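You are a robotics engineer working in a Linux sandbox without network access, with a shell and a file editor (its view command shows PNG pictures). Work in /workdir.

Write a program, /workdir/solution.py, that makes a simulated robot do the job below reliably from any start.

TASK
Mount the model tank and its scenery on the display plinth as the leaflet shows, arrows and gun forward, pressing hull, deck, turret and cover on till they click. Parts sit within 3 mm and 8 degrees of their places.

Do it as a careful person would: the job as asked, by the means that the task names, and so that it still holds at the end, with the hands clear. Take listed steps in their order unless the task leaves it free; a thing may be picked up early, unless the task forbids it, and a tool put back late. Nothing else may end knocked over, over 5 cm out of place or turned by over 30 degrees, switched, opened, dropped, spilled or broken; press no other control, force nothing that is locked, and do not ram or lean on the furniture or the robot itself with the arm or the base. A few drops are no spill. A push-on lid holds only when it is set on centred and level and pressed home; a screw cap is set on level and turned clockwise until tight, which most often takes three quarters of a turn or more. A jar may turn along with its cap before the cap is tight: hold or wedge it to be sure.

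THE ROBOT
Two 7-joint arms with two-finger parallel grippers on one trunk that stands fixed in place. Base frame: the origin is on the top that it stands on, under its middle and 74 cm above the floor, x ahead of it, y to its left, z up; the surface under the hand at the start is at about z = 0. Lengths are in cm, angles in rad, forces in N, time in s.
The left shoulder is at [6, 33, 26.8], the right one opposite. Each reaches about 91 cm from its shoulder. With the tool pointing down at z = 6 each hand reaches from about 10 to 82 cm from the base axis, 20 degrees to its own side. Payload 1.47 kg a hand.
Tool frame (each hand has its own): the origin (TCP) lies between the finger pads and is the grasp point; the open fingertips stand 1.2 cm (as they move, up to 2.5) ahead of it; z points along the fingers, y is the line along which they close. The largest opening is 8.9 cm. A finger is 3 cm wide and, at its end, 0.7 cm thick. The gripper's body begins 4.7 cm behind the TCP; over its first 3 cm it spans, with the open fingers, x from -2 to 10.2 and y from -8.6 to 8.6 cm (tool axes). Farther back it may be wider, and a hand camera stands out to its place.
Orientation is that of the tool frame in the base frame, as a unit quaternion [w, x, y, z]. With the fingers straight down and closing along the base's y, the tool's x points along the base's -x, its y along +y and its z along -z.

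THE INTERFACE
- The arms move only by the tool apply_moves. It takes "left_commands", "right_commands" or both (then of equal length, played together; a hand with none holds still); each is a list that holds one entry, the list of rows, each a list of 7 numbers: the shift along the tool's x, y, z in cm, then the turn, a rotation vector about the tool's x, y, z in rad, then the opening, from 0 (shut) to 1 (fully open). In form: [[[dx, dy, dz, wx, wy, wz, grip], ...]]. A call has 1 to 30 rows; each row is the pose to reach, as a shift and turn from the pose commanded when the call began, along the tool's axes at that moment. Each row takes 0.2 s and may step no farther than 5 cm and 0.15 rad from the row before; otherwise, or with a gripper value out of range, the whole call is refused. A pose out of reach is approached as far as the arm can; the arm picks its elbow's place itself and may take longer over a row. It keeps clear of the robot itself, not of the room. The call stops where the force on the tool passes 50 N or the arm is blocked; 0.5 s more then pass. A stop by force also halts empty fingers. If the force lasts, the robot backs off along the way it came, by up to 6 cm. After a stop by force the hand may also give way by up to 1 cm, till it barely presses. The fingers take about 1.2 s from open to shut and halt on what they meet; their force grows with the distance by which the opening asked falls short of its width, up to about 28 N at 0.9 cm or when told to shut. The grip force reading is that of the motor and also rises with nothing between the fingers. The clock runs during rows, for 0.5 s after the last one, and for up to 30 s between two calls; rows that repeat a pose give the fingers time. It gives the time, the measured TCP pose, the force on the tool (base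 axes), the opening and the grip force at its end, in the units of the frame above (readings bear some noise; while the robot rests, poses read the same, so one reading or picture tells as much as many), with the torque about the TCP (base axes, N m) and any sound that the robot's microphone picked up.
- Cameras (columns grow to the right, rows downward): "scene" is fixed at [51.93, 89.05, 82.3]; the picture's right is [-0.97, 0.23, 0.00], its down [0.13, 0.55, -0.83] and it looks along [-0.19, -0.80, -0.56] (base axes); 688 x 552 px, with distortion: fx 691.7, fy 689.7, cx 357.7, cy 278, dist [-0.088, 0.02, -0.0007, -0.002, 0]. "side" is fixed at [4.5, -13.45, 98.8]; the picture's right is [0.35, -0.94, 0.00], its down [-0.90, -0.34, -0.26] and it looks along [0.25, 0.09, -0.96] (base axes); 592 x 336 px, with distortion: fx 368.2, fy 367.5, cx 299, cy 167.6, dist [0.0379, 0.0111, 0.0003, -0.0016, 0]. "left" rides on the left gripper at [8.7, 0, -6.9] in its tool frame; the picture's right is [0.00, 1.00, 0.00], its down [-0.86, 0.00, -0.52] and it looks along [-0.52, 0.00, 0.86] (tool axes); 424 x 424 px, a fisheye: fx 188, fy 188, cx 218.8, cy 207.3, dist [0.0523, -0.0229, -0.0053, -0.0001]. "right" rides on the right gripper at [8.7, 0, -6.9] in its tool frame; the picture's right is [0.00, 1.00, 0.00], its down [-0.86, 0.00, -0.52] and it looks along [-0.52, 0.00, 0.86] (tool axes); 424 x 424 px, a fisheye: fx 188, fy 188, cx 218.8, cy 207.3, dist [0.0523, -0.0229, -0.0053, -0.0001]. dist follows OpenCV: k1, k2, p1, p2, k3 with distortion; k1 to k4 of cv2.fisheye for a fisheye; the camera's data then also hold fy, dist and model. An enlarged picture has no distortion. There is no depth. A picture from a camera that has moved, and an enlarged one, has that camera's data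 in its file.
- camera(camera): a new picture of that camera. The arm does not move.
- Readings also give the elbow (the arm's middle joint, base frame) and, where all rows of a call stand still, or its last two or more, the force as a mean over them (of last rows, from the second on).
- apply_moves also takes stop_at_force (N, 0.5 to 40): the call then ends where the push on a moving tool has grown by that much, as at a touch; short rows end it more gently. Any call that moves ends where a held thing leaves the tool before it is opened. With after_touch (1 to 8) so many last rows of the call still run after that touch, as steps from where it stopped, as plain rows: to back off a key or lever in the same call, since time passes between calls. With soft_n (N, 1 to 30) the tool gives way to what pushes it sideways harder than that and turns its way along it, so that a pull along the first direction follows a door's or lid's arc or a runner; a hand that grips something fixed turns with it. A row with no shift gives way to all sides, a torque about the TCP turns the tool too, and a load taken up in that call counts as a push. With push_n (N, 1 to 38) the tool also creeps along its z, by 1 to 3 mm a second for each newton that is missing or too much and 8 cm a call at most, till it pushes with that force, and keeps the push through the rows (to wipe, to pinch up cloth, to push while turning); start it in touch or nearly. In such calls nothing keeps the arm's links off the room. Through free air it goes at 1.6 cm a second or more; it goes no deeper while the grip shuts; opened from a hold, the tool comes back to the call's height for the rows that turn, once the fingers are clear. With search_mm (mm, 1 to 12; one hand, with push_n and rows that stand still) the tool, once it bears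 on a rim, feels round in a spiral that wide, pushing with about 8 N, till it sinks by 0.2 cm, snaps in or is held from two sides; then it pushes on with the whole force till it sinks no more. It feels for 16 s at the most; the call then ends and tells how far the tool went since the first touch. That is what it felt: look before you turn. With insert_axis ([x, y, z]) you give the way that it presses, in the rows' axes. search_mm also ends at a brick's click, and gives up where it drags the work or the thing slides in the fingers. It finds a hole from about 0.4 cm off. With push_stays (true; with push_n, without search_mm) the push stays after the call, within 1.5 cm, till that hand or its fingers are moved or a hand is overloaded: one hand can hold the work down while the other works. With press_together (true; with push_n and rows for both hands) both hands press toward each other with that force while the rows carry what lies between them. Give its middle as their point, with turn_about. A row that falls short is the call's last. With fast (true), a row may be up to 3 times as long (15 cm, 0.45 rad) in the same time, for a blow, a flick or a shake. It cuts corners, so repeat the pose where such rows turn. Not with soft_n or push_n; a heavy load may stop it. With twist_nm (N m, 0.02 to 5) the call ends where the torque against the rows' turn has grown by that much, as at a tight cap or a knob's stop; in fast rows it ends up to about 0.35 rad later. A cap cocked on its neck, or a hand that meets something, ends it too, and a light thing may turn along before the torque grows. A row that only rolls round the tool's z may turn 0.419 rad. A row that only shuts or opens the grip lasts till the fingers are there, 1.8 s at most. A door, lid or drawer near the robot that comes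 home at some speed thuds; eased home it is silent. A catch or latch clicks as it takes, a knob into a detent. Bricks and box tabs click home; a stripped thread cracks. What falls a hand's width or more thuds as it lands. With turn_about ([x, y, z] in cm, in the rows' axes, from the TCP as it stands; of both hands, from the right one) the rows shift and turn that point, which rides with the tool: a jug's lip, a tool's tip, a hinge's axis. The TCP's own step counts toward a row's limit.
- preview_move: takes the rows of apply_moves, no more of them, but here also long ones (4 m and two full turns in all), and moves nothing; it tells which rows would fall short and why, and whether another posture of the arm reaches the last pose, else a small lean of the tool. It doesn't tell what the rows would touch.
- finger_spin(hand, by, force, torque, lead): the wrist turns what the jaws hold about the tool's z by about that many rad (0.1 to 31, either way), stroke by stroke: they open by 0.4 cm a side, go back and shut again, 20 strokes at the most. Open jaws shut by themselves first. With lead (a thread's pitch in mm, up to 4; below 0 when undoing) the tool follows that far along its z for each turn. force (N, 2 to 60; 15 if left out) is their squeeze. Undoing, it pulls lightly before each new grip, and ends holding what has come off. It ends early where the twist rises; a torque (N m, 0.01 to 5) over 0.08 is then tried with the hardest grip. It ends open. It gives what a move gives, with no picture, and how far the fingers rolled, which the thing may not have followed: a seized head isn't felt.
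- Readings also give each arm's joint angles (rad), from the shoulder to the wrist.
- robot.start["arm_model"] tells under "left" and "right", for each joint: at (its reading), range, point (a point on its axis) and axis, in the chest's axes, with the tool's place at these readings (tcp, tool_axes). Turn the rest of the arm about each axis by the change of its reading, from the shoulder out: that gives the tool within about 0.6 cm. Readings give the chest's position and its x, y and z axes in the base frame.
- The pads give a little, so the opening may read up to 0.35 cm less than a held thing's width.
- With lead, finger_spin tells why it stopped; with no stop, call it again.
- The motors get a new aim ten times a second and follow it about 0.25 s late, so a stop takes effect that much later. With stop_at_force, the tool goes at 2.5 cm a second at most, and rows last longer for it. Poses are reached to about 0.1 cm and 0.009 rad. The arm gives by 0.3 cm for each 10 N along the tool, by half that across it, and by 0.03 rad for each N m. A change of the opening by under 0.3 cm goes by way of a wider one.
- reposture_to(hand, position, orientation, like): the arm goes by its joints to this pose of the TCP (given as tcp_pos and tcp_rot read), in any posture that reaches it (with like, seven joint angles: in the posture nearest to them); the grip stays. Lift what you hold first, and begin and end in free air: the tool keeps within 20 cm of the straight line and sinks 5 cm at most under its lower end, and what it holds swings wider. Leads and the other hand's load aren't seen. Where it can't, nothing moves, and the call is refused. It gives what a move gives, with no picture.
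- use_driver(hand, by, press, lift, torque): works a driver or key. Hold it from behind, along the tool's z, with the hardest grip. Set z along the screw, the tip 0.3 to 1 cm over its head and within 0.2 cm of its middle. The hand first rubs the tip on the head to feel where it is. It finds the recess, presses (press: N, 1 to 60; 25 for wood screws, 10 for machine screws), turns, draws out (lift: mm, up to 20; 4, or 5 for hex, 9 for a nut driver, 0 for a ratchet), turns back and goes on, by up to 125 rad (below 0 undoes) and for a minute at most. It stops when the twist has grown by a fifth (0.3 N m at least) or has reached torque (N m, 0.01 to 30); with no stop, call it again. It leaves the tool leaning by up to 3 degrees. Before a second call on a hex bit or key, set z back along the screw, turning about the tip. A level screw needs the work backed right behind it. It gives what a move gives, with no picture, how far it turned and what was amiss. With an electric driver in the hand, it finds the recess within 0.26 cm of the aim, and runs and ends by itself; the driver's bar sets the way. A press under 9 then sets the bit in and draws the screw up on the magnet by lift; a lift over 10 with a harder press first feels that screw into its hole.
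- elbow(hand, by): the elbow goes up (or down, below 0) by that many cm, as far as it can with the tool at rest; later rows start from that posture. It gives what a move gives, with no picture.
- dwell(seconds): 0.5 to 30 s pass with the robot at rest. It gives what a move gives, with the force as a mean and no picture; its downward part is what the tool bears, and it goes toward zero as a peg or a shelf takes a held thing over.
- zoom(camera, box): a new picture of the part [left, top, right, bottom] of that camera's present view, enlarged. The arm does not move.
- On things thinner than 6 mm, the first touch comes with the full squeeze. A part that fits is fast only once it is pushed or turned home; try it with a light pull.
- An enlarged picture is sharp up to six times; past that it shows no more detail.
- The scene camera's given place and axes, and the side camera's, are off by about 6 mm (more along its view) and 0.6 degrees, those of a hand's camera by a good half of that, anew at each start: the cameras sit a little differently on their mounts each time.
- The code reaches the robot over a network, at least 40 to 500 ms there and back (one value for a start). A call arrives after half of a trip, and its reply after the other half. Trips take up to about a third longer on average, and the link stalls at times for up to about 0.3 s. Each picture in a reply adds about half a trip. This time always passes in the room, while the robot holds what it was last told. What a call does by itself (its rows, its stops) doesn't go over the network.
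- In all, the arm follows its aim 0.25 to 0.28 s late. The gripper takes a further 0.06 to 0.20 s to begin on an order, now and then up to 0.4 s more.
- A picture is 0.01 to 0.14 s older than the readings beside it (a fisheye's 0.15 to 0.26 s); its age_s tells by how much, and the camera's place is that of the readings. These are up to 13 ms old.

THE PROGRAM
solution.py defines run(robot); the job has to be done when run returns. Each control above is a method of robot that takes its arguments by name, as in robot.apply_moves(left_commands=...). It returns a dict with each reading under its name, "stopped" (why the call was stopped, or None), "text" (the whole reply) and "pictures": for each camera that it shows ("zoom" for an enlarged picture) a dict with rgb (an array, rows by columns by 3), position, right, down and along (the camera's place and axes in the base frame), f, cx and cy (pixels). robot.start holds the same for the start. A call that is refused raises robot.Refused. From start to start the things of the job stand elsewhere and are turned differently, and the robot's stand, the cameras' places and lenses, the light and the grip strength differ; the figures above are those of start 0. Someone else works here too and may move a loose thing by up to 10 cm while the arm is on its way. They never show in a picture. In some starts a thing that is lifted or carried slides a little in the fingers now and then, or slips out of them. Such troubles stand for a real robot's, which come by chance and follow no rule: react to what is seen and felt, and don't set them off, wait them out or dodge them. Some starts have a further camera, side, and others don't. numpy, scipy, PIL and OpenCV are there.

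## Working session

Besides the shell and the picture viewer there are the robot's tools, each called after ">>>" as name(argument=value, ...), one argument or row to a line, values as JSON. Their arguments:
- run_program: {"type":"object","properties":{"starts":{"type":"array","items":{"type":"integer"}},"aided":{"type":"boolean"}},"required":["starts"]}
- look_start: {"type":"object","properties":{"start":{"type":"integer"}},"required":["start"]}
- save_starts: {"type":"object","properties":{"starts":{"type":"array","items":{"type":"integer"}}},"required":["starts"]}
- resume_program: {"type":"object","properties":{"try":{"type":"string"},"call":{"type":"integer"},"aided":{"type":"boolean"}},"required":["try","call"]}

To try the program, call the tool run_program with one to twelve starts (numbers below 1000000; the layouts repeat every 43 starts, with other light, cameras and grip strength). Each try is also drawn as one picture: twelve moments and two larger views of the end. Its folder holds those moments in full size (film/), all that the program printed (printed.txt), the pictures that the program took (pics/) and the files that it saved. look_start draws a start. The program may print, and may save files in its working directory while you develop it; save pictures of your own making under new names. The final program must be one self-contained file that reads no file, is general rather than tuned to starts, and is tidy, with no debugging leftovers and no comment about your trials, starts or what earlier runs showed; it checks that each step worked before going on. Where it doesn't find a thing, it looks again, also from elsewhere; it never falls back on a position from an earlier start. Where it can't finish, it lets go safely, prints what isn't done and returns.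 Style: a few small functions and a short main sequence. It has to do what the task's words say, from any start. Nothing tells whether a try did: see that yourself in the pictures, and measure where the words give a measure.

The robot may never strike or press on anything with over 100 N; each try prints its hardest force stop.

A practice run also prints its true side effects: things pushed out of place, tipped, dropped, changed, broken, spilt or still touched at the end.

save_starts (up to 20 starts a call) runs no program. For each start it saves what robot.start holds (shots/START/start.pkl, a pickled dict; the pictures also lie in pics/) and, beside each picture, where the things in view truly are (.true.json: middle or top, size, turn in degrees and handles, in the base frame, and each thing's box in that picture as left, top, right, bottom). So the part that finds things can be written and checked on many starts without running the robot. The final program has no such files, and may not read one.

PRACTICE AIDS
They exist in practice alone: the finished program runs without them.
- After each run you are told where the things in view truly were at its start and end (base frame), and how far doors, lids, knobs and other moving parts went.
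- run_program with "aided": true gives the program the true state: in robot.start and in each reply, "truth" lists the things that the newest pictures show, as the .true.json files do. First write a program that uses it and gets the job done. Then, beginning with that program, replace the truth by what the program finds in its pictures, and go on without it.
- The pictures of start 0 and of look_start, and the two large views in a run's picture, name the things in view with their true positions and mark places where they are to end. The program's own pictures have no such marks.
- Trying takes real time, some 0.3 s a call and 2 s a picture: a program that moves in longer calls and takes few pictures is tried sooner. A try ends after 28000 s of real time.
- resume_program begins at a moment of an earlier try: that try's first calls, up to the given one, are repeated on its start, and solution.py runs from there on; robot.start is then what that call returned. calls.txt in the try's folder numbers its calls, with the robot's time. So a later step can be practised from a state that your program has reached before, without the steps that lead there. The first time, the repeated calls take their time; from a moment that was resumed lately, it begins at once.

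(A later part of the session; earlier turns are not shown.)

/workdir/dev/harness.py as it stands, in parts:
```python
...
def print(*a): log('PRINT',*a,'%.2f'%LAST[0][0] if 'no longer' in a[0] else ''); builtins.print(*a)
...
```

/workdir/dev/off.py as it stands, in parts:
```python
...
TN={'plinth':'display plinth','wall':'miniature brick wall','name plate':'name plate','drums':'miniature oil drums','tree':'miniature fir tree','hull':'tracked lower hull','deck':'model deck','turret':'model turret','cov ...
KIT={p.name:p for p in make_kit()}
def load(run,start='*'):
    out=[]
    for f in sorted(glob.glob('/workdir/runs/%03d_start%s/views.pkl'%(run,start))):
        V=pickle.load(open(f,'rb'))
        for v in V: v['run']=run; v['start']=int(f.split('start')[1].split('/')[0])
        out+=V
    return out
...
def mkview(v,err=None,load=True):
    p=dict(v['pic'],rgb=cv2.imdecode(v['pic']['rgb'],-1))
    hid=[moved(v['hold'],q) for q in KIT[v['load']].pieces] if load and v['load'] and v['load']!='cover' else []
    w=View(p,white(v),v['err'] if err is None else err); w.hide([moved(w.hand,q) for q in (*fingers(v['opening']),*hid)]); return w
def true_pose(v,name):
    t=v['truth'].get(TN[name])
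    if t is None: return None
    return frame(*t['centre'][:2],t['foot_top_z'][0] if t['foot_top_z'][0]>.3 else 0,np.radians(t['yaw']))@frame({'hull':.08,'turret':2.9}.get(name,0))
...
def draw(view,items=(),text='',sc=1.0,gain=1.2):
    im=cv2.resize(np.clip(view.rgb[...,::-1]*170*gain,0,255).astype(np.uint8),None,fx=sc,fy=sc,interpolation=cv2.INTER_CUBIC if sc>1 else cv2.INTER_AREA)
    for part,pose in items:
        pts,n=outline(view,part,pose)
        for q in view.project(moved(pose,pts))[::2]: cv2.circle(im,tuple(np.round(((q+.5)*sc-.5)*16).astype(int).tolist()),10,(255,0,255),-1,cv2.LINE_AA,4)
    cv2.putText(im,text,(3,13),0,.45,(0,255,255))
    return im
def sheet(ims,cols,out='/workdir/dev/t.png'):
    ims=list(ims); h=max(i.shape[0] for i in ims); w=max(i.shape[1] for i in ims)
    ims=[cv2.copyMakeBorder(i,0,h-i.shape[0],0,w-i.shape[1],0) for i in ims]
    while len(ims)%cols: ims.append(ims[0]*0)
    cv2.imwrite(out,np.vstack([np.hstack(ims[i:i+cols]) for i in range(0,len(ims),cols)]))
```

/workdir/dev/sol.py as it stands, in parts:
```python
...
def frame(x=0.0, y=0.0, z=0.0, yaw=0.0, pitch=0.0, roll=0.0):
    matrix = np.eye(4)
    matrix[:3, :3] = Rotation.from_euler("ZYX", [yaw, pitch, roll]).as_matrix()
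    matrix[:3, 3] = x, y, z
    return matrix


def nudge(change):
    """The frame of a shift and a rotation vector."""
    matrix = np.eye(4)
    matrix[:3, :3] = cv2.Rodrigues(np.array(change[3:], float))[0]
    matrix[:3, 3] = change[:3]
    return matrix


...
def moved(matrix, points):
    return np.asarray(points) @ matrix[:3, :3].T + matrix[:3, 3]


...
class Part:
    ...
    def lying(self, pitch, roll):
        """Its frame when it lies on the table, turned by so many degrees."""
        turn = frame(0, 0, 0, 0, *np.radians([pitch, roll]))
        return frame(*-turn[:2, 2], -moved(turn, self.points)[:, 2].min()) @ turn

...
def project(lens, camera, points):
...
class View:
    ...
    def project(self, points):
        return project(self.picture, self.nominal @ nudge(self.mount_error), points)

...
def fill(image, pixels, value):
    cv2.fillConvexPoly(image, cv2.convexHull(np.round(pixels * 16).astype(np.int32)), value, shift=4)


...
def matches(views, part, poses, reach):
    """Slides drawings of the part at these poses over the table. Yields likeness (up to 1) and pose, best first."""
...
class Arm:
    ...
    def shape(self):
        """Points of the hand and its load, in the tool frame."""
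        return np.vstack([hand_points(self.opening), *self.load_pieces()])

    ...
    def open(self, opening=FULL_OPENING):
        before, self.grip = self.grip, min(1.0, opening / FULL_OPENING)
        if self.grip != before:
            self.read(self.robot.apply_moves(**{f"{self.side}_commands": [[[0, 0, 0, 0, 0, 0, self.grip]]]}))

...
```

```bash
cd /workdir/dev; cat off.py; cat oe1.py | head -30; cat src/4_search.py
```

```text
import sys,pickle,glob; sys.path.insert(0,'/workdir/dev')
from sol import *
np.set_printoptions(precision=3,suppress=True,linewidth=200)
TN={'plinth':'display plinth','wall':'miniature brick wall','name plate':'name plate','drums':'miniature oil drums','tree':'miniature fir tree','hull':'tracked lower hull','deck':'model deck','turret':'model turret','cover':'clear display cover'}
KIT={p.name:p for p in make_kit()}
def load(run,start='*'):
    out=[]
    for f in sorted(glob.glob('/workdir/runs/%03d_start%s/views.pkl'%(run,start))):
        V=pickle.load(open(f,'rb'))
        for v in V: v['run']=run; v['start']=int(f.split('start')[1].split('/')[0])
        out+=V
    return out
WH={}
def white(v):
    k=v['run'],v['start'],v['side']
    if k not in WH: WH[k]=np.median(cv2.imread('/workdir/runs/%03d_start%d/pics/000_%s.png'%k)[-55:-25,180:260,::-1],axis=(0,1))
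    return WH[k]
def mkview(v,err=None,load=True):
    p=dict(v['pic'],rgb=cv2.imdecode(v['pic']['rgb'],-1))
    hid=[moved(v['hold'],q) for q in KIT[v['load']].pieces] if load and v['load'] and v['load']!='cover' else []
    w=View(p,white(v),v['err'] if err is None else err); w.hide([moved(w.hand,q) for q in (*fingers(v['opening']),*hid)]); return w
def true_pose(v,name):
    t=v['truth'].get(TN[name])
    if t is None: return None
    return frame(*t['centre'][:2],t['foot_top_z'][0] if t['foot_top_z'][0]>.3 else 0,np.radians(t['yaw']))@frame({'hull':.08,'turret':2.9}.get(name,0))
def brief(T): return np.r_[T[:3,3],np.degrees(Rotation.from_matrix(T[:3,:3]).as_euler('ZYX'))].round(3)
def draw(view,items=(),text='',sc=1.0,gain=1.2):
    im=cv2.resize(np.clip(view.rgb[...,::-1]*170*gain,0,255).astype(np.uint8),None,fx=sc,fy=sc,interpolation=cv2.INTER_CUBIC if sc>1 else cv2.INTER_AREA)
    for part,pose in items:
        pts,n=outline(view,part,pose)
        for q in view.project(moved(pose,pts))[::2]: cv2.circle(im,tuple(np.round(((q+.5)*sc-.5)*16).astype(int).tolist()),10,(255,0,255),-1,cv2.LINE_AA,4)
    cv2.putText(im,text,(3,13),0,.45,(0,255,255))
    return im
def sheet(ims,cols,out='/workdir/dev/t.png'):
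    ims=list(ims); h=max(i.shape[0] for i in ims); w=max(i.shape[1] for i in ims)
    ims=[cv2.copyMakeBorder(i,0,h-i.shape[0],0,w-i.shape[1],0) for i in ims]
    while len(ims)%cols: ims.append(ims[0]*0)
    cv2.imwrite(out,np.vstack([np.hstack(ims[i:i+cols]) for i in range(0,len(ims),cols)]))
from off import *
import json,time
D='/workdir/runs/068_start1057/pics/'
wh=np.median(cv2.imread(D+'000_right.png')[-55:-25,180:260,::-1],axis=(0,1))
def V(n):
    f=glob.glob(D+'%03d_*.json'%n)[0]; p=json.load(open(f)); p['rgb']=cv2.imread(f[:-4]+'png')[...,::-1].copy()
    w=View(p,wh,np.zeros(6)); w.hide([moved(w.hand,q) for q in fingers(8.9)]); return w
if __name__=='__main__':
    c=KIT['cover']; c.known=True
    ims=[]
    for n in (380,382,384,391,393,395,397,442,479,501,524,589):
        v=V(n); print(n,v.eye); ims.append(draw(v,text=str(n),sc=380/v.rgb.shape[0]))
    sheet(ims,4)
# ---------------------------------------------------------------- finding by colour

OPPONENTS = np.array([[0.25, 2.4, 0.6], [0.25, -3.3, 0.6], [0.25, 0.9, -1.2]], np.float32)


def signature(rgb):
    """Brightness, redness and yellowness on a log scale, with strong ones damped; all are zero for the table."""
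    signs = np.log((rgb + 0.1) / 1.1) @ OPPONENTS
    return signs / np.sqrt(1 + 0.4 * (signs ** 2).sum(-1, keepdims=True))


def overhead(view, part, grid, cell):
    """The signatures at a level grid of points, and how well each of them is seen."""
    pixels = view.project(grid).astype(np.float32)
    blur = 0.01 + 0.3 * np.median(norm(np.diff(pixels, axis=0), axis=2))
    rgb = cv2.remap(cv2.GaussianBlur(view.rgb, (0, 0), blur), pixels, None, cv2.INTER_LINEAR)
    seen = cv2.remap(1 - view.hidden, pixels, None, cv2.INTER_NEAREST).astype(np.float32)
    table = cv2.morphologyEx(rgb[..., 2], cv2.MORPH_CLOSE, np.ones((int(8 / cell) | 1,) * 2))
    signs = signature(rgb / np.maximum(table, 0.45)[..., None])
    if part.clear:  # all that shows of it is a thin rim and a faint green tinge
        rim = cv2.morphologyEx(signs[..., 0], cv2.MORPH_BLACKHAT, np.ones((int(1 / cell) | 1,) * 2))
        tinge = np.median(np.r_[0, signs[seen > 0, 1]]) - cv2.medianBlur(signs[..., 1], 5)
        signs = np.dstack([-0.35 * np.clip((rim - 0.012) / 0.04, 0, 1),
                           np.float32(np.interp(tinge, (0.01, 0.03, 0.1, 0.15), (0, -0.18, -0.18, 0))),
                           0.3 * norm(signs, axis=2)])
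    else:           # hues that the part does not have count less
        hues = signature(np.float32([colour for _, colour in part.paints]))
        kinship = (signs @ hues.T / norm(hues, axis=1)).max(2) / (norm(signs, axis=2) + 1e-6)
        signs *= np.clip(4 * kinship - 2.7, 0.55, 1)[..., None]
    backdrop = cv2.remap(view.backdrop, pixels, None, cv2.INTER_NEAREST, borderValue=TABLE)
    before = (backdrop != TABLE).any(2)     # there, only a change from the expected colour to the part's counts
    hue, behind = signature(np.float32(part.colour)), signature(backdrop[before])
    apart = norm(hue - behind, axis=1) + 1e-6
    share = (norm(signs[before] - behind, axis=1) - norm(signs[before] - hue, axis=1)) / apart
    signs[before] = np.outer(np.clip(0.5 + share, 0, 1), hue)
    seen[before] *= (apart > 0.17) & (not part.clear)
    return signs * seen[..., None], seen


def drawing(view, part, pose, middle, radius, cell):
    """How the part at that pose would look on the grid round `middle`, and the area that it spans."""
    eye, count = view.eye, 2 * radius + 1
    rgb, area = np.ones((3 * count, 3 * count, 3), np.float32), np.zeros((count, count), np.float32)
    for piece, colour in part.paints:
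        rays = moved(pose, piece) - eye
        cells = (eye + rays * (middle[2] - eye[2]) / rays[:, 2:] - middle)[:, :2] / cell + radius
        fill(rgb, 3 * cells + 1, colour)
        fill(area, cells, 1)
    margin = cv2.getStructuringElement(cv2.MORPH_ELLIPSE, (2 * int(1.3 / cell) + 1,) * 2)
    return signature(cv2.blur(rgb, (5, 5))[1::3, 1::3]), cv2.dilate(area, margin)


def matches(views, part, poses, reach):
    """Slides drawings of the part at these poses over the table. Yields likeness (up to 1) and pose, best first."""
    middle = np.r_[poses[0][:2, 3], moved(poses[0], part.pieces[-1])[:, 2].mean()]
    size = norm(np.vstack(part.pieces), axis=1).max() + 2
    cell = 0.25 if reach[0] > 10 else size / 60
    radius = int(size / cell)
    xs, ys = (np.arange(-int(r / cell) - radius, int(r / cell) + radius + 1) * cell for r in reach)
    likeness = np.zeros((len(poses), len(ys) - 2 * radius, len(xs) - 2 * radius), np.float32)
    for view in views:
        signs, seen = overhead(view, part, middle + np.stack(np.meshgrid(xs, ys, 0), -1)[:, :, 0], cell)
        weights = np.dstack([0.3 + 0.7 * seen, (signs ** 2).sum(2)])
        for k, pose in enumerate(poses):
            drawn, area = drawing(view, part, pose, middle, radius, cell)
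            likeness[k] += (2 * cv2.matchTemplate(signs, drawn, cv2.TM_CCORR)
                            / cv2.matchTemplate(weights, np.dstack([(drawn ** 2).sum(2), area]), cv2.TM_CCORR))
    while True:
        k, j, i = np.unravel_index(likeness.argmax(), likeness.shape)
        yield likeness[k, j, i] / len(views), shifted(poses[k], xs[i + radius], ys[j + radius], 0)
        likeness[:, max(0, j - radius):j + radius, max(0, i - radius):i + radius] = 0


def settled(views, part, pose):
    """The best match that is found by raising and tilting the part from that pose."""
    changes = np.array(list(product((0, -1, 1), repeat=4))) * (0.5, 0.25, 0.17, 0.1)
    for step in (1, 1, 1, 0.5, 0.5, 0.25):
        poses = [frame(z=z) @ pose @ nudge([0, 0, 0, *turn]) for z, *turn in step * changes]
        likeness, pose = next(matches(views, part, [p for p in poses if moved(p, part.points)[:, 2].min() > -0.2], (1, 1)))
    return likeness, pose


def stood_on_end(views, part, place):
    """The best match with the part on its end. So tall a thing is drawn anew after each shift."""
    middle, finds = frame(*part.points.mean(0)), [(0, frame(*place) @ part.lying(90, 0))]
    for reach, step in (9, 15), (6, 15), (4, 15), (2, 15), (1, 2), (0.5, 2), (0.3, 1):
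        turns = [finds[-1][1] @ middle @ frame(roll=turn) @ inv(middle) for turn in np.radians(np.arange(-12, 12) * step)]
        finds.append(next(matches(views, part, turns, (reach, reach))))
    return max(finds, key=lambda find: find[0])


def shows_top(views, part, pose):
    """Tells whether the mark on the part's top is there."""
    mark, colour = part.paints[len(part.pieces)]
    due, shares = signature(np.float32(colour)) - signature(np.float32(part.colour)), []
    for view in views:
        fitted, signs = fit(view, part, pose), signature(view.rgb)
        on_mark, on_body = (signs[view.mask([moved(fitted, piece)]) > 0] for piece in (mark, part.pieces[0]))
        if len(on_mark):
            shares.append((on_mark.mean(0) - np.median(on_body, axis=0)) @ due / (due @ due))
    return not shares or np.mean(shares) > 0.35


def all_ways(part, place, levels=(0,), turns=72):
    """The poses in which the part may lie at that place."""
    return [frame(*place, level, turn * 2 * pi / turns) @ rest
            for level in levels for rest in part.rests() for turn in range(turns)]


def sweep(view, part):
    """The likeliest places of the part in the strip of the table under a lookout, out to well past where it was."""
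    middle = 28, view.eye[1] - 3
    reach = max(22 if part.clear else 32, part.pose[0, 3] + 11 - middle[0] if part.known else 0)
    return matches([view], part, all_ways(part, middle, turns=48), (reach, 17))
```

```bash
cd /workdir/dev; cat > y1.py <<'E'
from off import *
V=load(83,9); P=KIT['plinth']
ims=[]
for v in V:
    if v['call'] in (398,432,540,632,633,374,512,377,378) : print(v['call'],v['stack'][-3:]); w=mkview(v); ims.append(draw(w,[(P,true_pose(v,'plinth'))] if 'in_seat' not in v['stack'] else [],str(v['call']),sc=424/w.rgb.shape[0]))
sheet(ims,4)
E
python3 y1.py; sed -n 1,92p src/3_vision.py
```

```text
374 ['review', 'measure', 'look']
377 ['review', 'in_seat', 'look']
378 ['review', 'in_seat', 'look']
398 ['approach', 'measure', 'look']
432 ['insert', 'measure', 'look']
512 ['review', 'in_seat', 'look']
540 ['insert', 'measure', 'look']
# ---------------------------------------------------------------- measuring by outline

MOUNT = np.array([[0, -0.8557, -0.5175, 8.673], [1, 0, 0, 0], [0, -0.5175, 0.8557, -6.917], [0, 0, 0, 1]])
CAST = (0.96, 0.99, 1)  # the table's hue beside white


def project(lens, camera, points):
    seen = (points - camera[:3, 3]) @ camera[:3, :3]
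    if lens.get("model") == "fisheye":
        off_axis = np.hypot(seen[..., :1], seen[..., 1:2]) + 1e-9
        angle = np.arctan2(off_axis, seen[..., 2:])
        scale = angle * np.polyval([*lens["dist"][::-1], 1], angle ** 2) / off_axis
    else:
        scale = 1 / np.maximum(seen[..., 2:], 0.5)
    return seen[..., :2] * scale * lens["f"] + [lens["cx"], lens["cy"]]


def zoom_box(lens, camera, points):
    """The box in the fisheye picture whose enlargement, which is free of distortion, shows the points."""
    rays = np.clip(project(dict(f=1, cx=0, cy=0), camera, points), (-1.6, -1.4), (1.6, 0.8))
    middle, half = (rays.min(0) + rays.max(0)) / 2, max(0.19, np.ptp(rays, axis=0).max() / 2 + 0.08)
    square = np.array([[(middle[0] + x, middle[1] + y, 1) for x in (-half, half)] for y in (-half, half)])
    corners = project(lens, np.eye(4), square)
    edges = corners[:, 0, 0].max(), corners[0, :, 1].max(), corners[:, 1, 0].min(), corners[1, :, 1].min()
    return [int(edge) for edge in np.clip(np.add(edges, (-2, -2, 3, 3)), 0, lens["rgb"].shape[0] - 1)]


class View:
    """A picture of a hand's camera, with a mask of what is hidden in it and a drawing of what is expected."""

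    def __init__(self, picture, white, mount_error):
        self.picture, self.mount_error = picture, mount_error
        self.rgb = (picture["rgb"] / white / CAST).astype(np.float32)
        self.nominal = np.eye(4)
        self.nominal[:3] = np.transpose([picture[key] for key in ("right", "down", "along", "position")])
        self.eye, self.hand = self.nominal[:3, 3], self.nominal @ inv(MOUNT)
        self.hidden, self.backdrop = np.zeros(self.rgb.shape[:2], np.uint8), np.ones_like(self.rgb)
        if picture.get("model") == "fisheye":
            self.hidden = cv2.dilate(cv2.erode(np.uint8(picture["rgb"].max(2) < 12), np.ones((5, 5))), np.ones((15, 15)))

    def hide(self, pieces):
        self.hidden |= cv2.dilate(self.mask(pieces), np.ones((15, 15)))

    def project(self, points):
        return project(self.picture, self.nominal @ nudge(self.mount_error), points)

    def mask(self, pieces):
        mask = np.zeros(self.rgb.shape[:2], np.uint8)
        for piece in pieces:
            fill(mask, self.project(piece), 1)
        return mask


def fill(image, pixels, value):
    cv2.fillConvexPoly(image, cv2.convexHull(np.round(pixels * 16).astype(np.int32)), value, shift=4)


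def outline(view, part, pose):
    """Points of the part that lie on its visible outline, with their outward directions in the picture."""
    points, normals = [], []
    for piece in part.pieces:
        pixels = view.project(moved(pose, piece))
        corners = cv2.convexHull(pixels.astype(np.float32), returnPoints=False).ravel()
        for i, j in zip(corners, np.roll(corners, -1)):
            side = pixels[j] - pixels[i]
            count = int(np.clip(norm(side) / 3, 1, 300))
            points.extend(piece[i] + np.outer((np.arange(count) + 0.5) / count, piece[j] - piece[i]))
            normals.extend([side[::-1] * [1, -1] / (norm(side) + 1e-9)] * count)
    points, normals = np.array(points), np.array(normals)
    covered = view.mask([moved(pose, piece) for piece in part.pieces]) | view.hidden
    covered = np.pad(covered[5:-5, 5:-5], 5, constant_values=1)
    beside = view.project(moved(pose, points)) + 2 * normals
    visible = map_coordinates(covered, beside.T[::-1], order=0, cval=1) == 0
    return points[visible], normals[visible]


def nearest_edges(view, part, pose, reach):
    """Pairs the outline with the edges within `reach` pixels, and tells which of those are distinct."""
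    points, normals = outline(view, part, pose)
    if len(points) < 20:
        raise Setback(f"the {part.name} went out of sight")
    contrast = cv2.GaussianBlur(view.rgb, (0, 0), 0.7)
    contrast = (np.log(0.2 + contrast) if reach > 3 else contrast) @ part.tint   # the log hides shading but shifts edges
    steps = np.arange(-reach - 3, reach + 3.1, 0.5)
    pixels = view.project(moved(pose, points))
    lines = pixels[:, None] + steps[:, None] * normals[:, None]
    fall = -gaussian_filter1d(map_coordinates(contrast, lines.T[::-1], order=1, mode="nearest").T, 2, order=1)
    peak = (fall * np.exp(-0.5 * (steps / reach) ** 2))[:, 6:-6].argmax(1) + 6
    before, at, after = (fall[np.arange(len(peak)), peak + i] for i in (-1, 0, 1))
    offset = steps[peak] + np.clip(0.25 * (before - after) / np.minimum(before - 2 * at + after, -1e-9), -0.5, 0.5)
    distinct = (at > np.maximum(before, after)) & (at > max(0.006, 0.25 * np.median(at)))
    return points, normals, pixels + offset[:, None] * normals, distinct
```

View /workdir/dev/t.png

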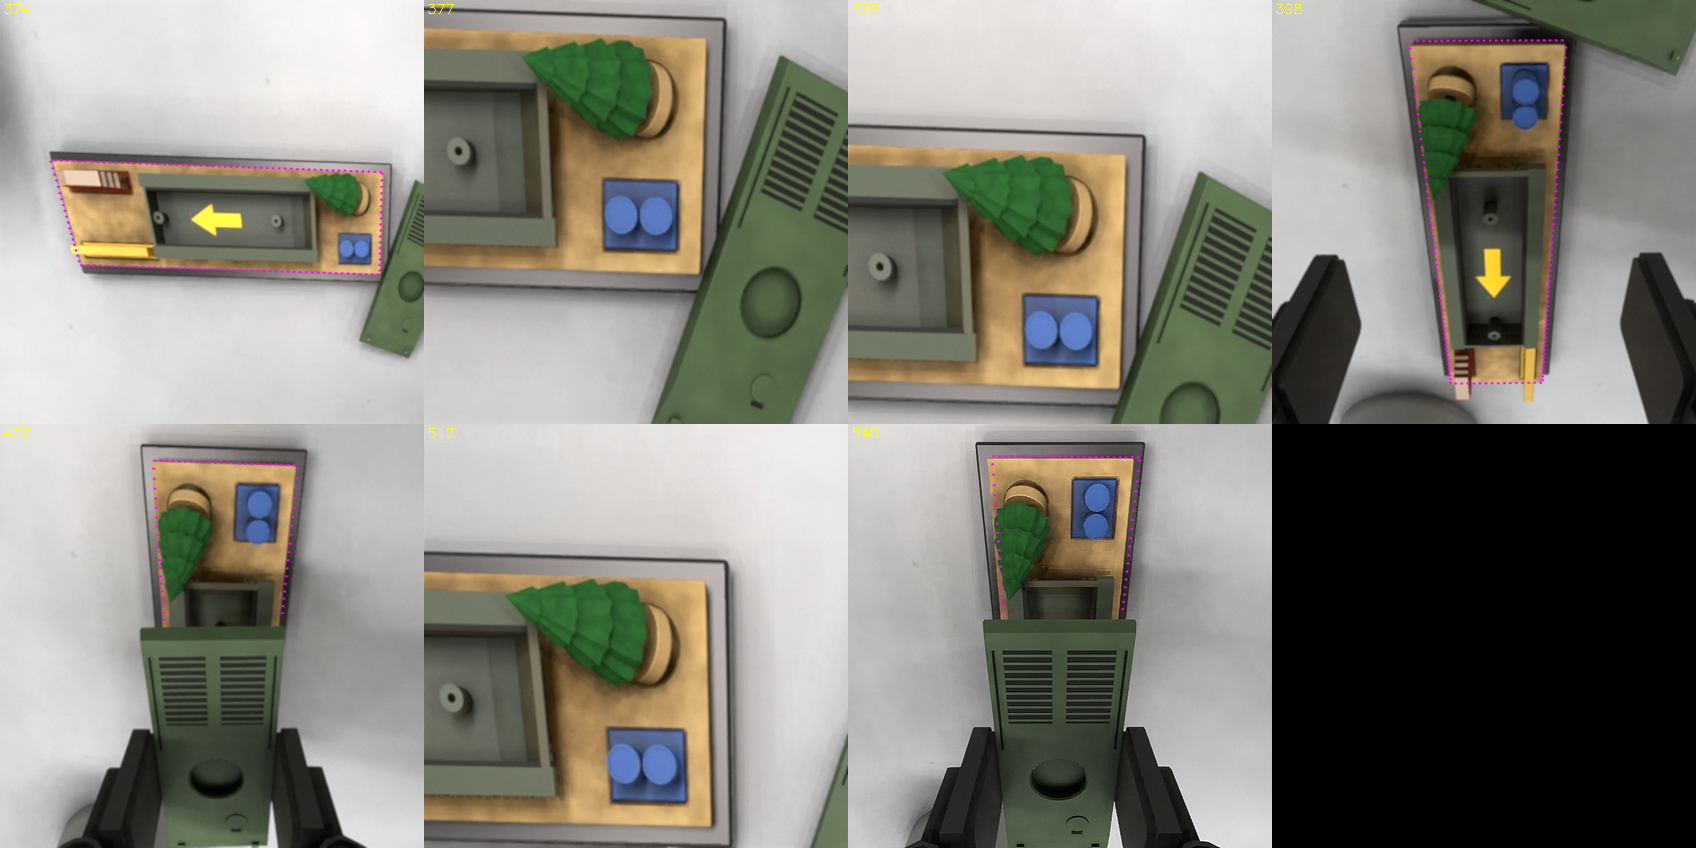

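```bash
cd /workdir/dev; cat > y2.py <<'E'
from off import *
from multiprocessing import Pool
import collections
def job(f):
    run=int(f.split('/')[3][:3]); st=int(f.split('start')[1].split('/')[0]); out=[]
    for v in load(run,st):
        if 'in_seat' not in v['stack'] or not v['truth'] or 'poses' not in v: continue
        try: w=mkview(v)
        except Exception: continue
        P=v['poses']['plinth']; T=true_pose(v,'plinth')
        sc=[KIT[n] for n in('wall','name plate','drums','tree')]
        part=min(sc,key=lambda p:norm(w.project(moved(P@frame(*p.seat),p.points)).mean(0)-212))
        t=v['truth'][TN[part.name]]; good=t['tilt']<6 and norm((inv(T)@true_pose(v,part.name))[:2,3]-part.seat[:2])<.35
        paints=list(KIT['plinth'].paints)
        for q in list(KIT.values())[1:8]:
            tq=true_pose(v,q.name)
            if q is not part and tq is not None and norm((inv(T)@tq)[:3,3]-q.seat)<.6: paints+=[(moved(frame(*q.seat),a),c) for a,c in q.paints]
        for a,c in paints: fill(w.backdrop,w.project(moved(P,a)),c)
        pose=P@frame(*part.seat)
        up=next(matches([w],part,[pose],(.3,.3)))[0]
        le=next(matches([w],part,[pose@nudge([0,0,0.4,.7*cos(a),.7*sin(a),0]) for a in np.arange(8)*pi/4],(.3,.3)))[0]
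        out.append((run,st,v['call'],part.name,good,t['tilt'],round(float(up),2),round(float(le),2)))
    return out
if __name__=='__main__':
    R=sum(Pool(6).map(job,sorted(glob.glob('/workdir/runs/0[4-8]*/views.pkl'))),[]); pickle.dump(R,open('y2.pkl','wb'))
    for n in('wall','name plate','drums','tree'):
        g=np.array([r[6:] for r in R if r[3]==n and r[4]])
        print(n,len(g),'up pct',np.percentile(g[:,0],(0,2,10,50)),'lean-up',np.percentile(g[:,1]-g[:,0],(50,90,98,100)))
        print('   bad',[r[:3]+r[5:] for r in R if r[3]==n and not r[4] and r[6]>.25])
E
time python3 y2.py
```

```text
wall 265 up pct [0.71 0.73 0.74 0.8 ] lean-up [-0.12 -0.1  -0.07 -0.03]
   bad [(51, 193, 180, 8, 0.83, 0.71), (51, 193, 199, 8, 0.83, 0.71), (51, 193, 238, 8, 0.83, 0.72), (57, 3, 137, 180, 0.9, 0.9), (57, 3, 188, 180, 0.9, 0.9), (57, 3, 240, 180, 0.9, 0.9)]
name plate 278 up pct [0.13  0.3   0.371 0.7  ] lean-up [-0.035 -0.01   0.     0.03 ]
   bad [(46, 34, 382, 96, 0.45, 0.57), (46, 34, 627, 96, 0.48, 0.58), (46, 34, 656, 96, 0.48, 0.58), (46, 34, 780, 96, 0.49, 0.59), (46, 34, 835, 96, 0.49, 0.59)]
drums 225 up pct [0.92 0.94 0.95 0.97] lean-up [-0.05 -0.04 -0.03  0.01]
   bad []
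tree 192 up pct [0.94 0.97 0.97 0.98] lean-up [-0.26  -0.23  -0.198 -0.18 ]
   bad [(83, 26, 461, 18, 0.88, 0.78), (83, 26, 544, 15, 0.89, 0.76), (83, 9, 378, 46, 0.61, 0.94), (83, 9, 512, 46, 0.56, 0.93), (83, 9, 620, 46, 0.57, 0.93)][ WARN:0@30.285] global loadsave.cpp:275 findDecoder imread_('/workdir/runs/081_start1079/pics/000_right.png'): can't open/read file: check file path/integrity
[ WARN:0@30.292] global loadsave.cpp:275 findDecoder imread_('/workdir/runs/081_start1079/pics/000_right.png'): can't open/read file: check file path/integrity
[ WARN:0@30.299] global loadsave.cpp:275 findDecoder imread_('/workdir/runs/081_start1079/pics/000_right.png'): can't open/read file: check file path/integrity
[ WARN:0@30.308] global loadsave.cpp:275 findDecoder imread_('/workdir/runs/081_start1079/pics/000_right.png'): can't open/read file: check file path/integrity
[ WARN:0@30.315] global loadsave.cpp:275 findDecoder imread_('/workdir/runs/081_start1079/pics/000_right.png'): can't open/read file: check file path/integrity

real	0m36.614s
user	1m7.577s
sys	0m2.318s
```

```bash
cd /workdir/dev; cat > y3.py <<'E'
from off import *
from multiprocessing import Pool
NEW={'drums':[(0,180)],'hull':[(0,90)]}
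def job(f):
    run=int(f.split('/')[3][:3]); st=int(f.split('start')[1].split('/')[0]); out=[]
    if run==81: return out
    V=[v for v in load(run,st) if 'inspect' in v['stack'] and v['truth']]
    for a,b in zip(V[::2],V[1::2]):
        for n in NEW:
            t=b['truth'].get(TN[n])
            if not t or t['foot_top_z'][0]>.3: continue
            W=[mkview(a),mkview(b)]
            if max(norm(w.project(np.array([t['centre']]))[0]-212) for w in W)>60: continue
            p=KIT[n]; place=np.array(t['centre'][:2]); sc=[]
            if abs(W[0].picture['f']/norm(W[0].eye-t['centre'])*(p.radius+1.5)-130)>70: continue
            for rest in [np.eye(4)]+[p.lying(*f) for f in (*p.falls,*NEW[n])]:
                sc.append(round(float(next(matches(W,p,[frame(*place,0,k*pi/18)@rest for k in range(36)],(1.5,1.5)))[0]),3))
            out.append((run,st,b['call'],n,t['tilt'],sc))
    return out
if __name__=='__main__':
    R=sum(Pool(4).map(job,sorted(glob.glob('/workdir/runs/0[5-8]*/views.pkl'))),[])
    for n in NEW:
        for lo,hi in((0,5),(80,110),(170,181)):
            g=np.array([r[5] for r in R if r[3]==n and lo<=r[4]<hi])
            if len(g): print(n,lo,len(g),'median',np.median(g,0),'new - best old',np.percentile(g[:,-1]-g[:,:-1].max(1),(0,10,50,90,100)))
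E
time python3 y3.py; grep -E "wall" ../runs/057_start3/log.txt | cut -c1-150 | head -12; sed -n '/DROP hull/,$p' ../runs/083_start26/log.txt | grep -E "MOVED|choose.*\(|DONE|DRAG|room|put_down|inspect|guard" | grep -v LOW | cut -c1-165 | head -14
```

```text
drums 0 73 median [0.957 0.893 0.848 0.886] new - best old [-0.149 -0.106 -0.069 -0.043 -0.026]
drums 80 2 median [0.871 0.946 0.793 0.841] new - best old [-0.109 -0.108 -0.105 -0.102 -0.101]
drums 170 9 median [0.73  0.744 0.693 0.825] new - best old [0.037 0.037 0.081 0.097 0.13 ]
hull 0 94 median [0.926 0.715] new - best old [-0.297 -0.252 -0.21  -0.148 -0.062]
hull 80 29 median [0.595 0.843] new - best old [-0.067 -0.017  0.248  0.29   0.297]
[0] ===== wall t 0
[20] inspect wall [ 39. -36.] 0.89  ('err', [-0.46, 0.29, 0.0, 1.0])
[64] measure wall 0.85 fit moved 0.07 ('err', [0.01, -0.05, 0.0, 0.68])
[67] measure wall 0.84 fit moved 0.03 ('err', [0.08, -0.03, 0.0, 1.09])
[71] MOVED miniature brick wall [40.2, -36.6, 1.2] 10.0 -> [40.2, -36.6, 2.0] 10.0 0
[75] DROP wall 4
[76] PRINT Setback: the wall slipped out of the fingers. 
[86] inspect wall [ 28. -29.] 0.82  ([28.86, -28.37, 0.0, 135.0], 'up', ([28.7, -27.9, 1.2], -45.0, 180, [0.0, 2.3]))
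[90] measure wall 0.74 fit moved 0.25 ([28.27, -27.3, 0.0, 135.15], 'up', ([28.7, -27.9, 1.2], -45.0, 180, [0.0, 2.3]))
[93] measure wall 0.79 fit moved 0.17 ([28.37, -27.33, 0.0, 134.12], 'up', ([28.7, -27.9, 1.2], -45.0, 180, [0.0, 2.3]))
[97] MOVED miniature brick wall [28.8, -27.8, 1.2] -46.0 -> [28.9, -27.8, 2.0] -46.0 179
[106] SLID wall [ 0.17 -0.03 -0.03  0.  ] hand tilt -0.21 z 5.0 tilt 179
[305] choose 18 ('right', [29.86, -16.69, 4.47, 0.61, -0.0], [37.73, -24.61, 3.19, 1.57, -0.0], np.float64(13.0))
[310] WARN guard [-0.03  0.03  1.81] 4 F [0.2, -0.9, 1.2]
[320] choose 18 ('right', [29.82, -16.64, 5.01, 0.56, 0.21], [37.71, -24.61, 3.31, -1.57, 0.21], np.float64(13.8))
[325] WARN guard [0.08 0.04 1.2 ] 4 F [-0.2, -0.1, 0.8]
[336] choose 18 ('left', [29.82, -16.6, 4.61, 0.55, 0.0], [38.01, -8.16, 2.94, -1.57, 0.0], np.float64(14.2))
[341] WARN guard [0.12 0.08 1.76] 4 F [-1.0, -0.1, 1.2]
[351] choose 18 ('right', [29.81, -16.72, 4.48, 0.56, 0.0], [37.73, -24.61, 2.94, 1.57, 0.0], np.float64(14.6))
[356] WARN guard [ 0.01 -0.08  1.81] 4 F [-0.5, -0.2, 0.5]
[367] choose 18 ('left', [29.82, -16.62, 4.62, -2.58, 0.0], [37.32, -15.58, 3.05, -1.57, 0.0], np.float64(14.2))
[372] WARN guard [0.13 0.02 1.73] 4 F [-0.1, 0.6, 0.7]
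[383] choose 18 ('right', [29.82, -16.58, 4.87, 0.55, -0.21], [37.73, -24.61, 3.2, 1.57, -0.21], np.float64(14.6))
[388] WARN guard [0.04 0.06 1.42] 4 F [-0.3, -0.1, 1.0]
[399] choose 18 ('left', [29.81, -16.63, 4.88, 0.57, 0.21], [37.71, -24.61, 3.34, -1.57, 0.21], np.float64(14.9))
[404] WARN guard [ 0.03 -0.08  1.52] 4 F [-0.4, 1.2, 0.2]
real	2m40.789s
user	5m9.275s
sys	0m1.863s
```

```bash
cd /workdir/dev; sed -i "s/^NEW=.*/NEW={'wall':[(0,180)],'name plate':[(0,180)]}/" y3.py; time python3 y3.py; grep -h -A14 "DROP" ../runs/*/log.txt | grep -E "inspect" | grep -oE "inspect [a-z ]+ \[|, [0-9]+, \[-?[0-9.]+, [0-9.]+\]\)\)" | paste -s | tr '\t' ' ' | grep -oE "inspect [a-z ]+ \[ , [0-9]+" | awk '{t=$NF; b=t<10?0:t<70?45:t<130?90:t<165?150:180; print $2,b}' | sort | uniq -c | paste -s
```

```text
wall 0 71 median [0.904 0.699 0.735] new - best old [-0.297 -0.271 -0.158 -0.078 -0.039]
wall 80 17 median [0.644 0.92  0.648] new - best old [-0.379 -0.352 -0.27  -0.187 -0.182]
wall 170 1 median [0.806 0.782 0.841] new - best old [0.035 0.035 0.035 0.035 0.035]
name plate 0 86 median [0.909 0.714 0.899] new - best old [-0.074 -0.042 -0.003  0.007  0.015]
name plate 80 10 median [0.705 0.938 0.703] new - best old [-0.3   -0.28  -0.195 -0.054 -0.05 ]
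      1 cover 0	     10 cover 180	     61 cover 90	      5 deck 180	      5 deck 45	      4 drums 180	      8 drums 90	      1 hull 0	      4 hull 180	      6 hull 45	      6 hull 90	      2 name 0	      5 name 90	     25 tree 90	      2 turret 150	     19 turret 180	      7 turret 90	      1 wall 180	     16 wall 90
real	2m32.573s
user	4m50.913s
sys	0m2.117s
```

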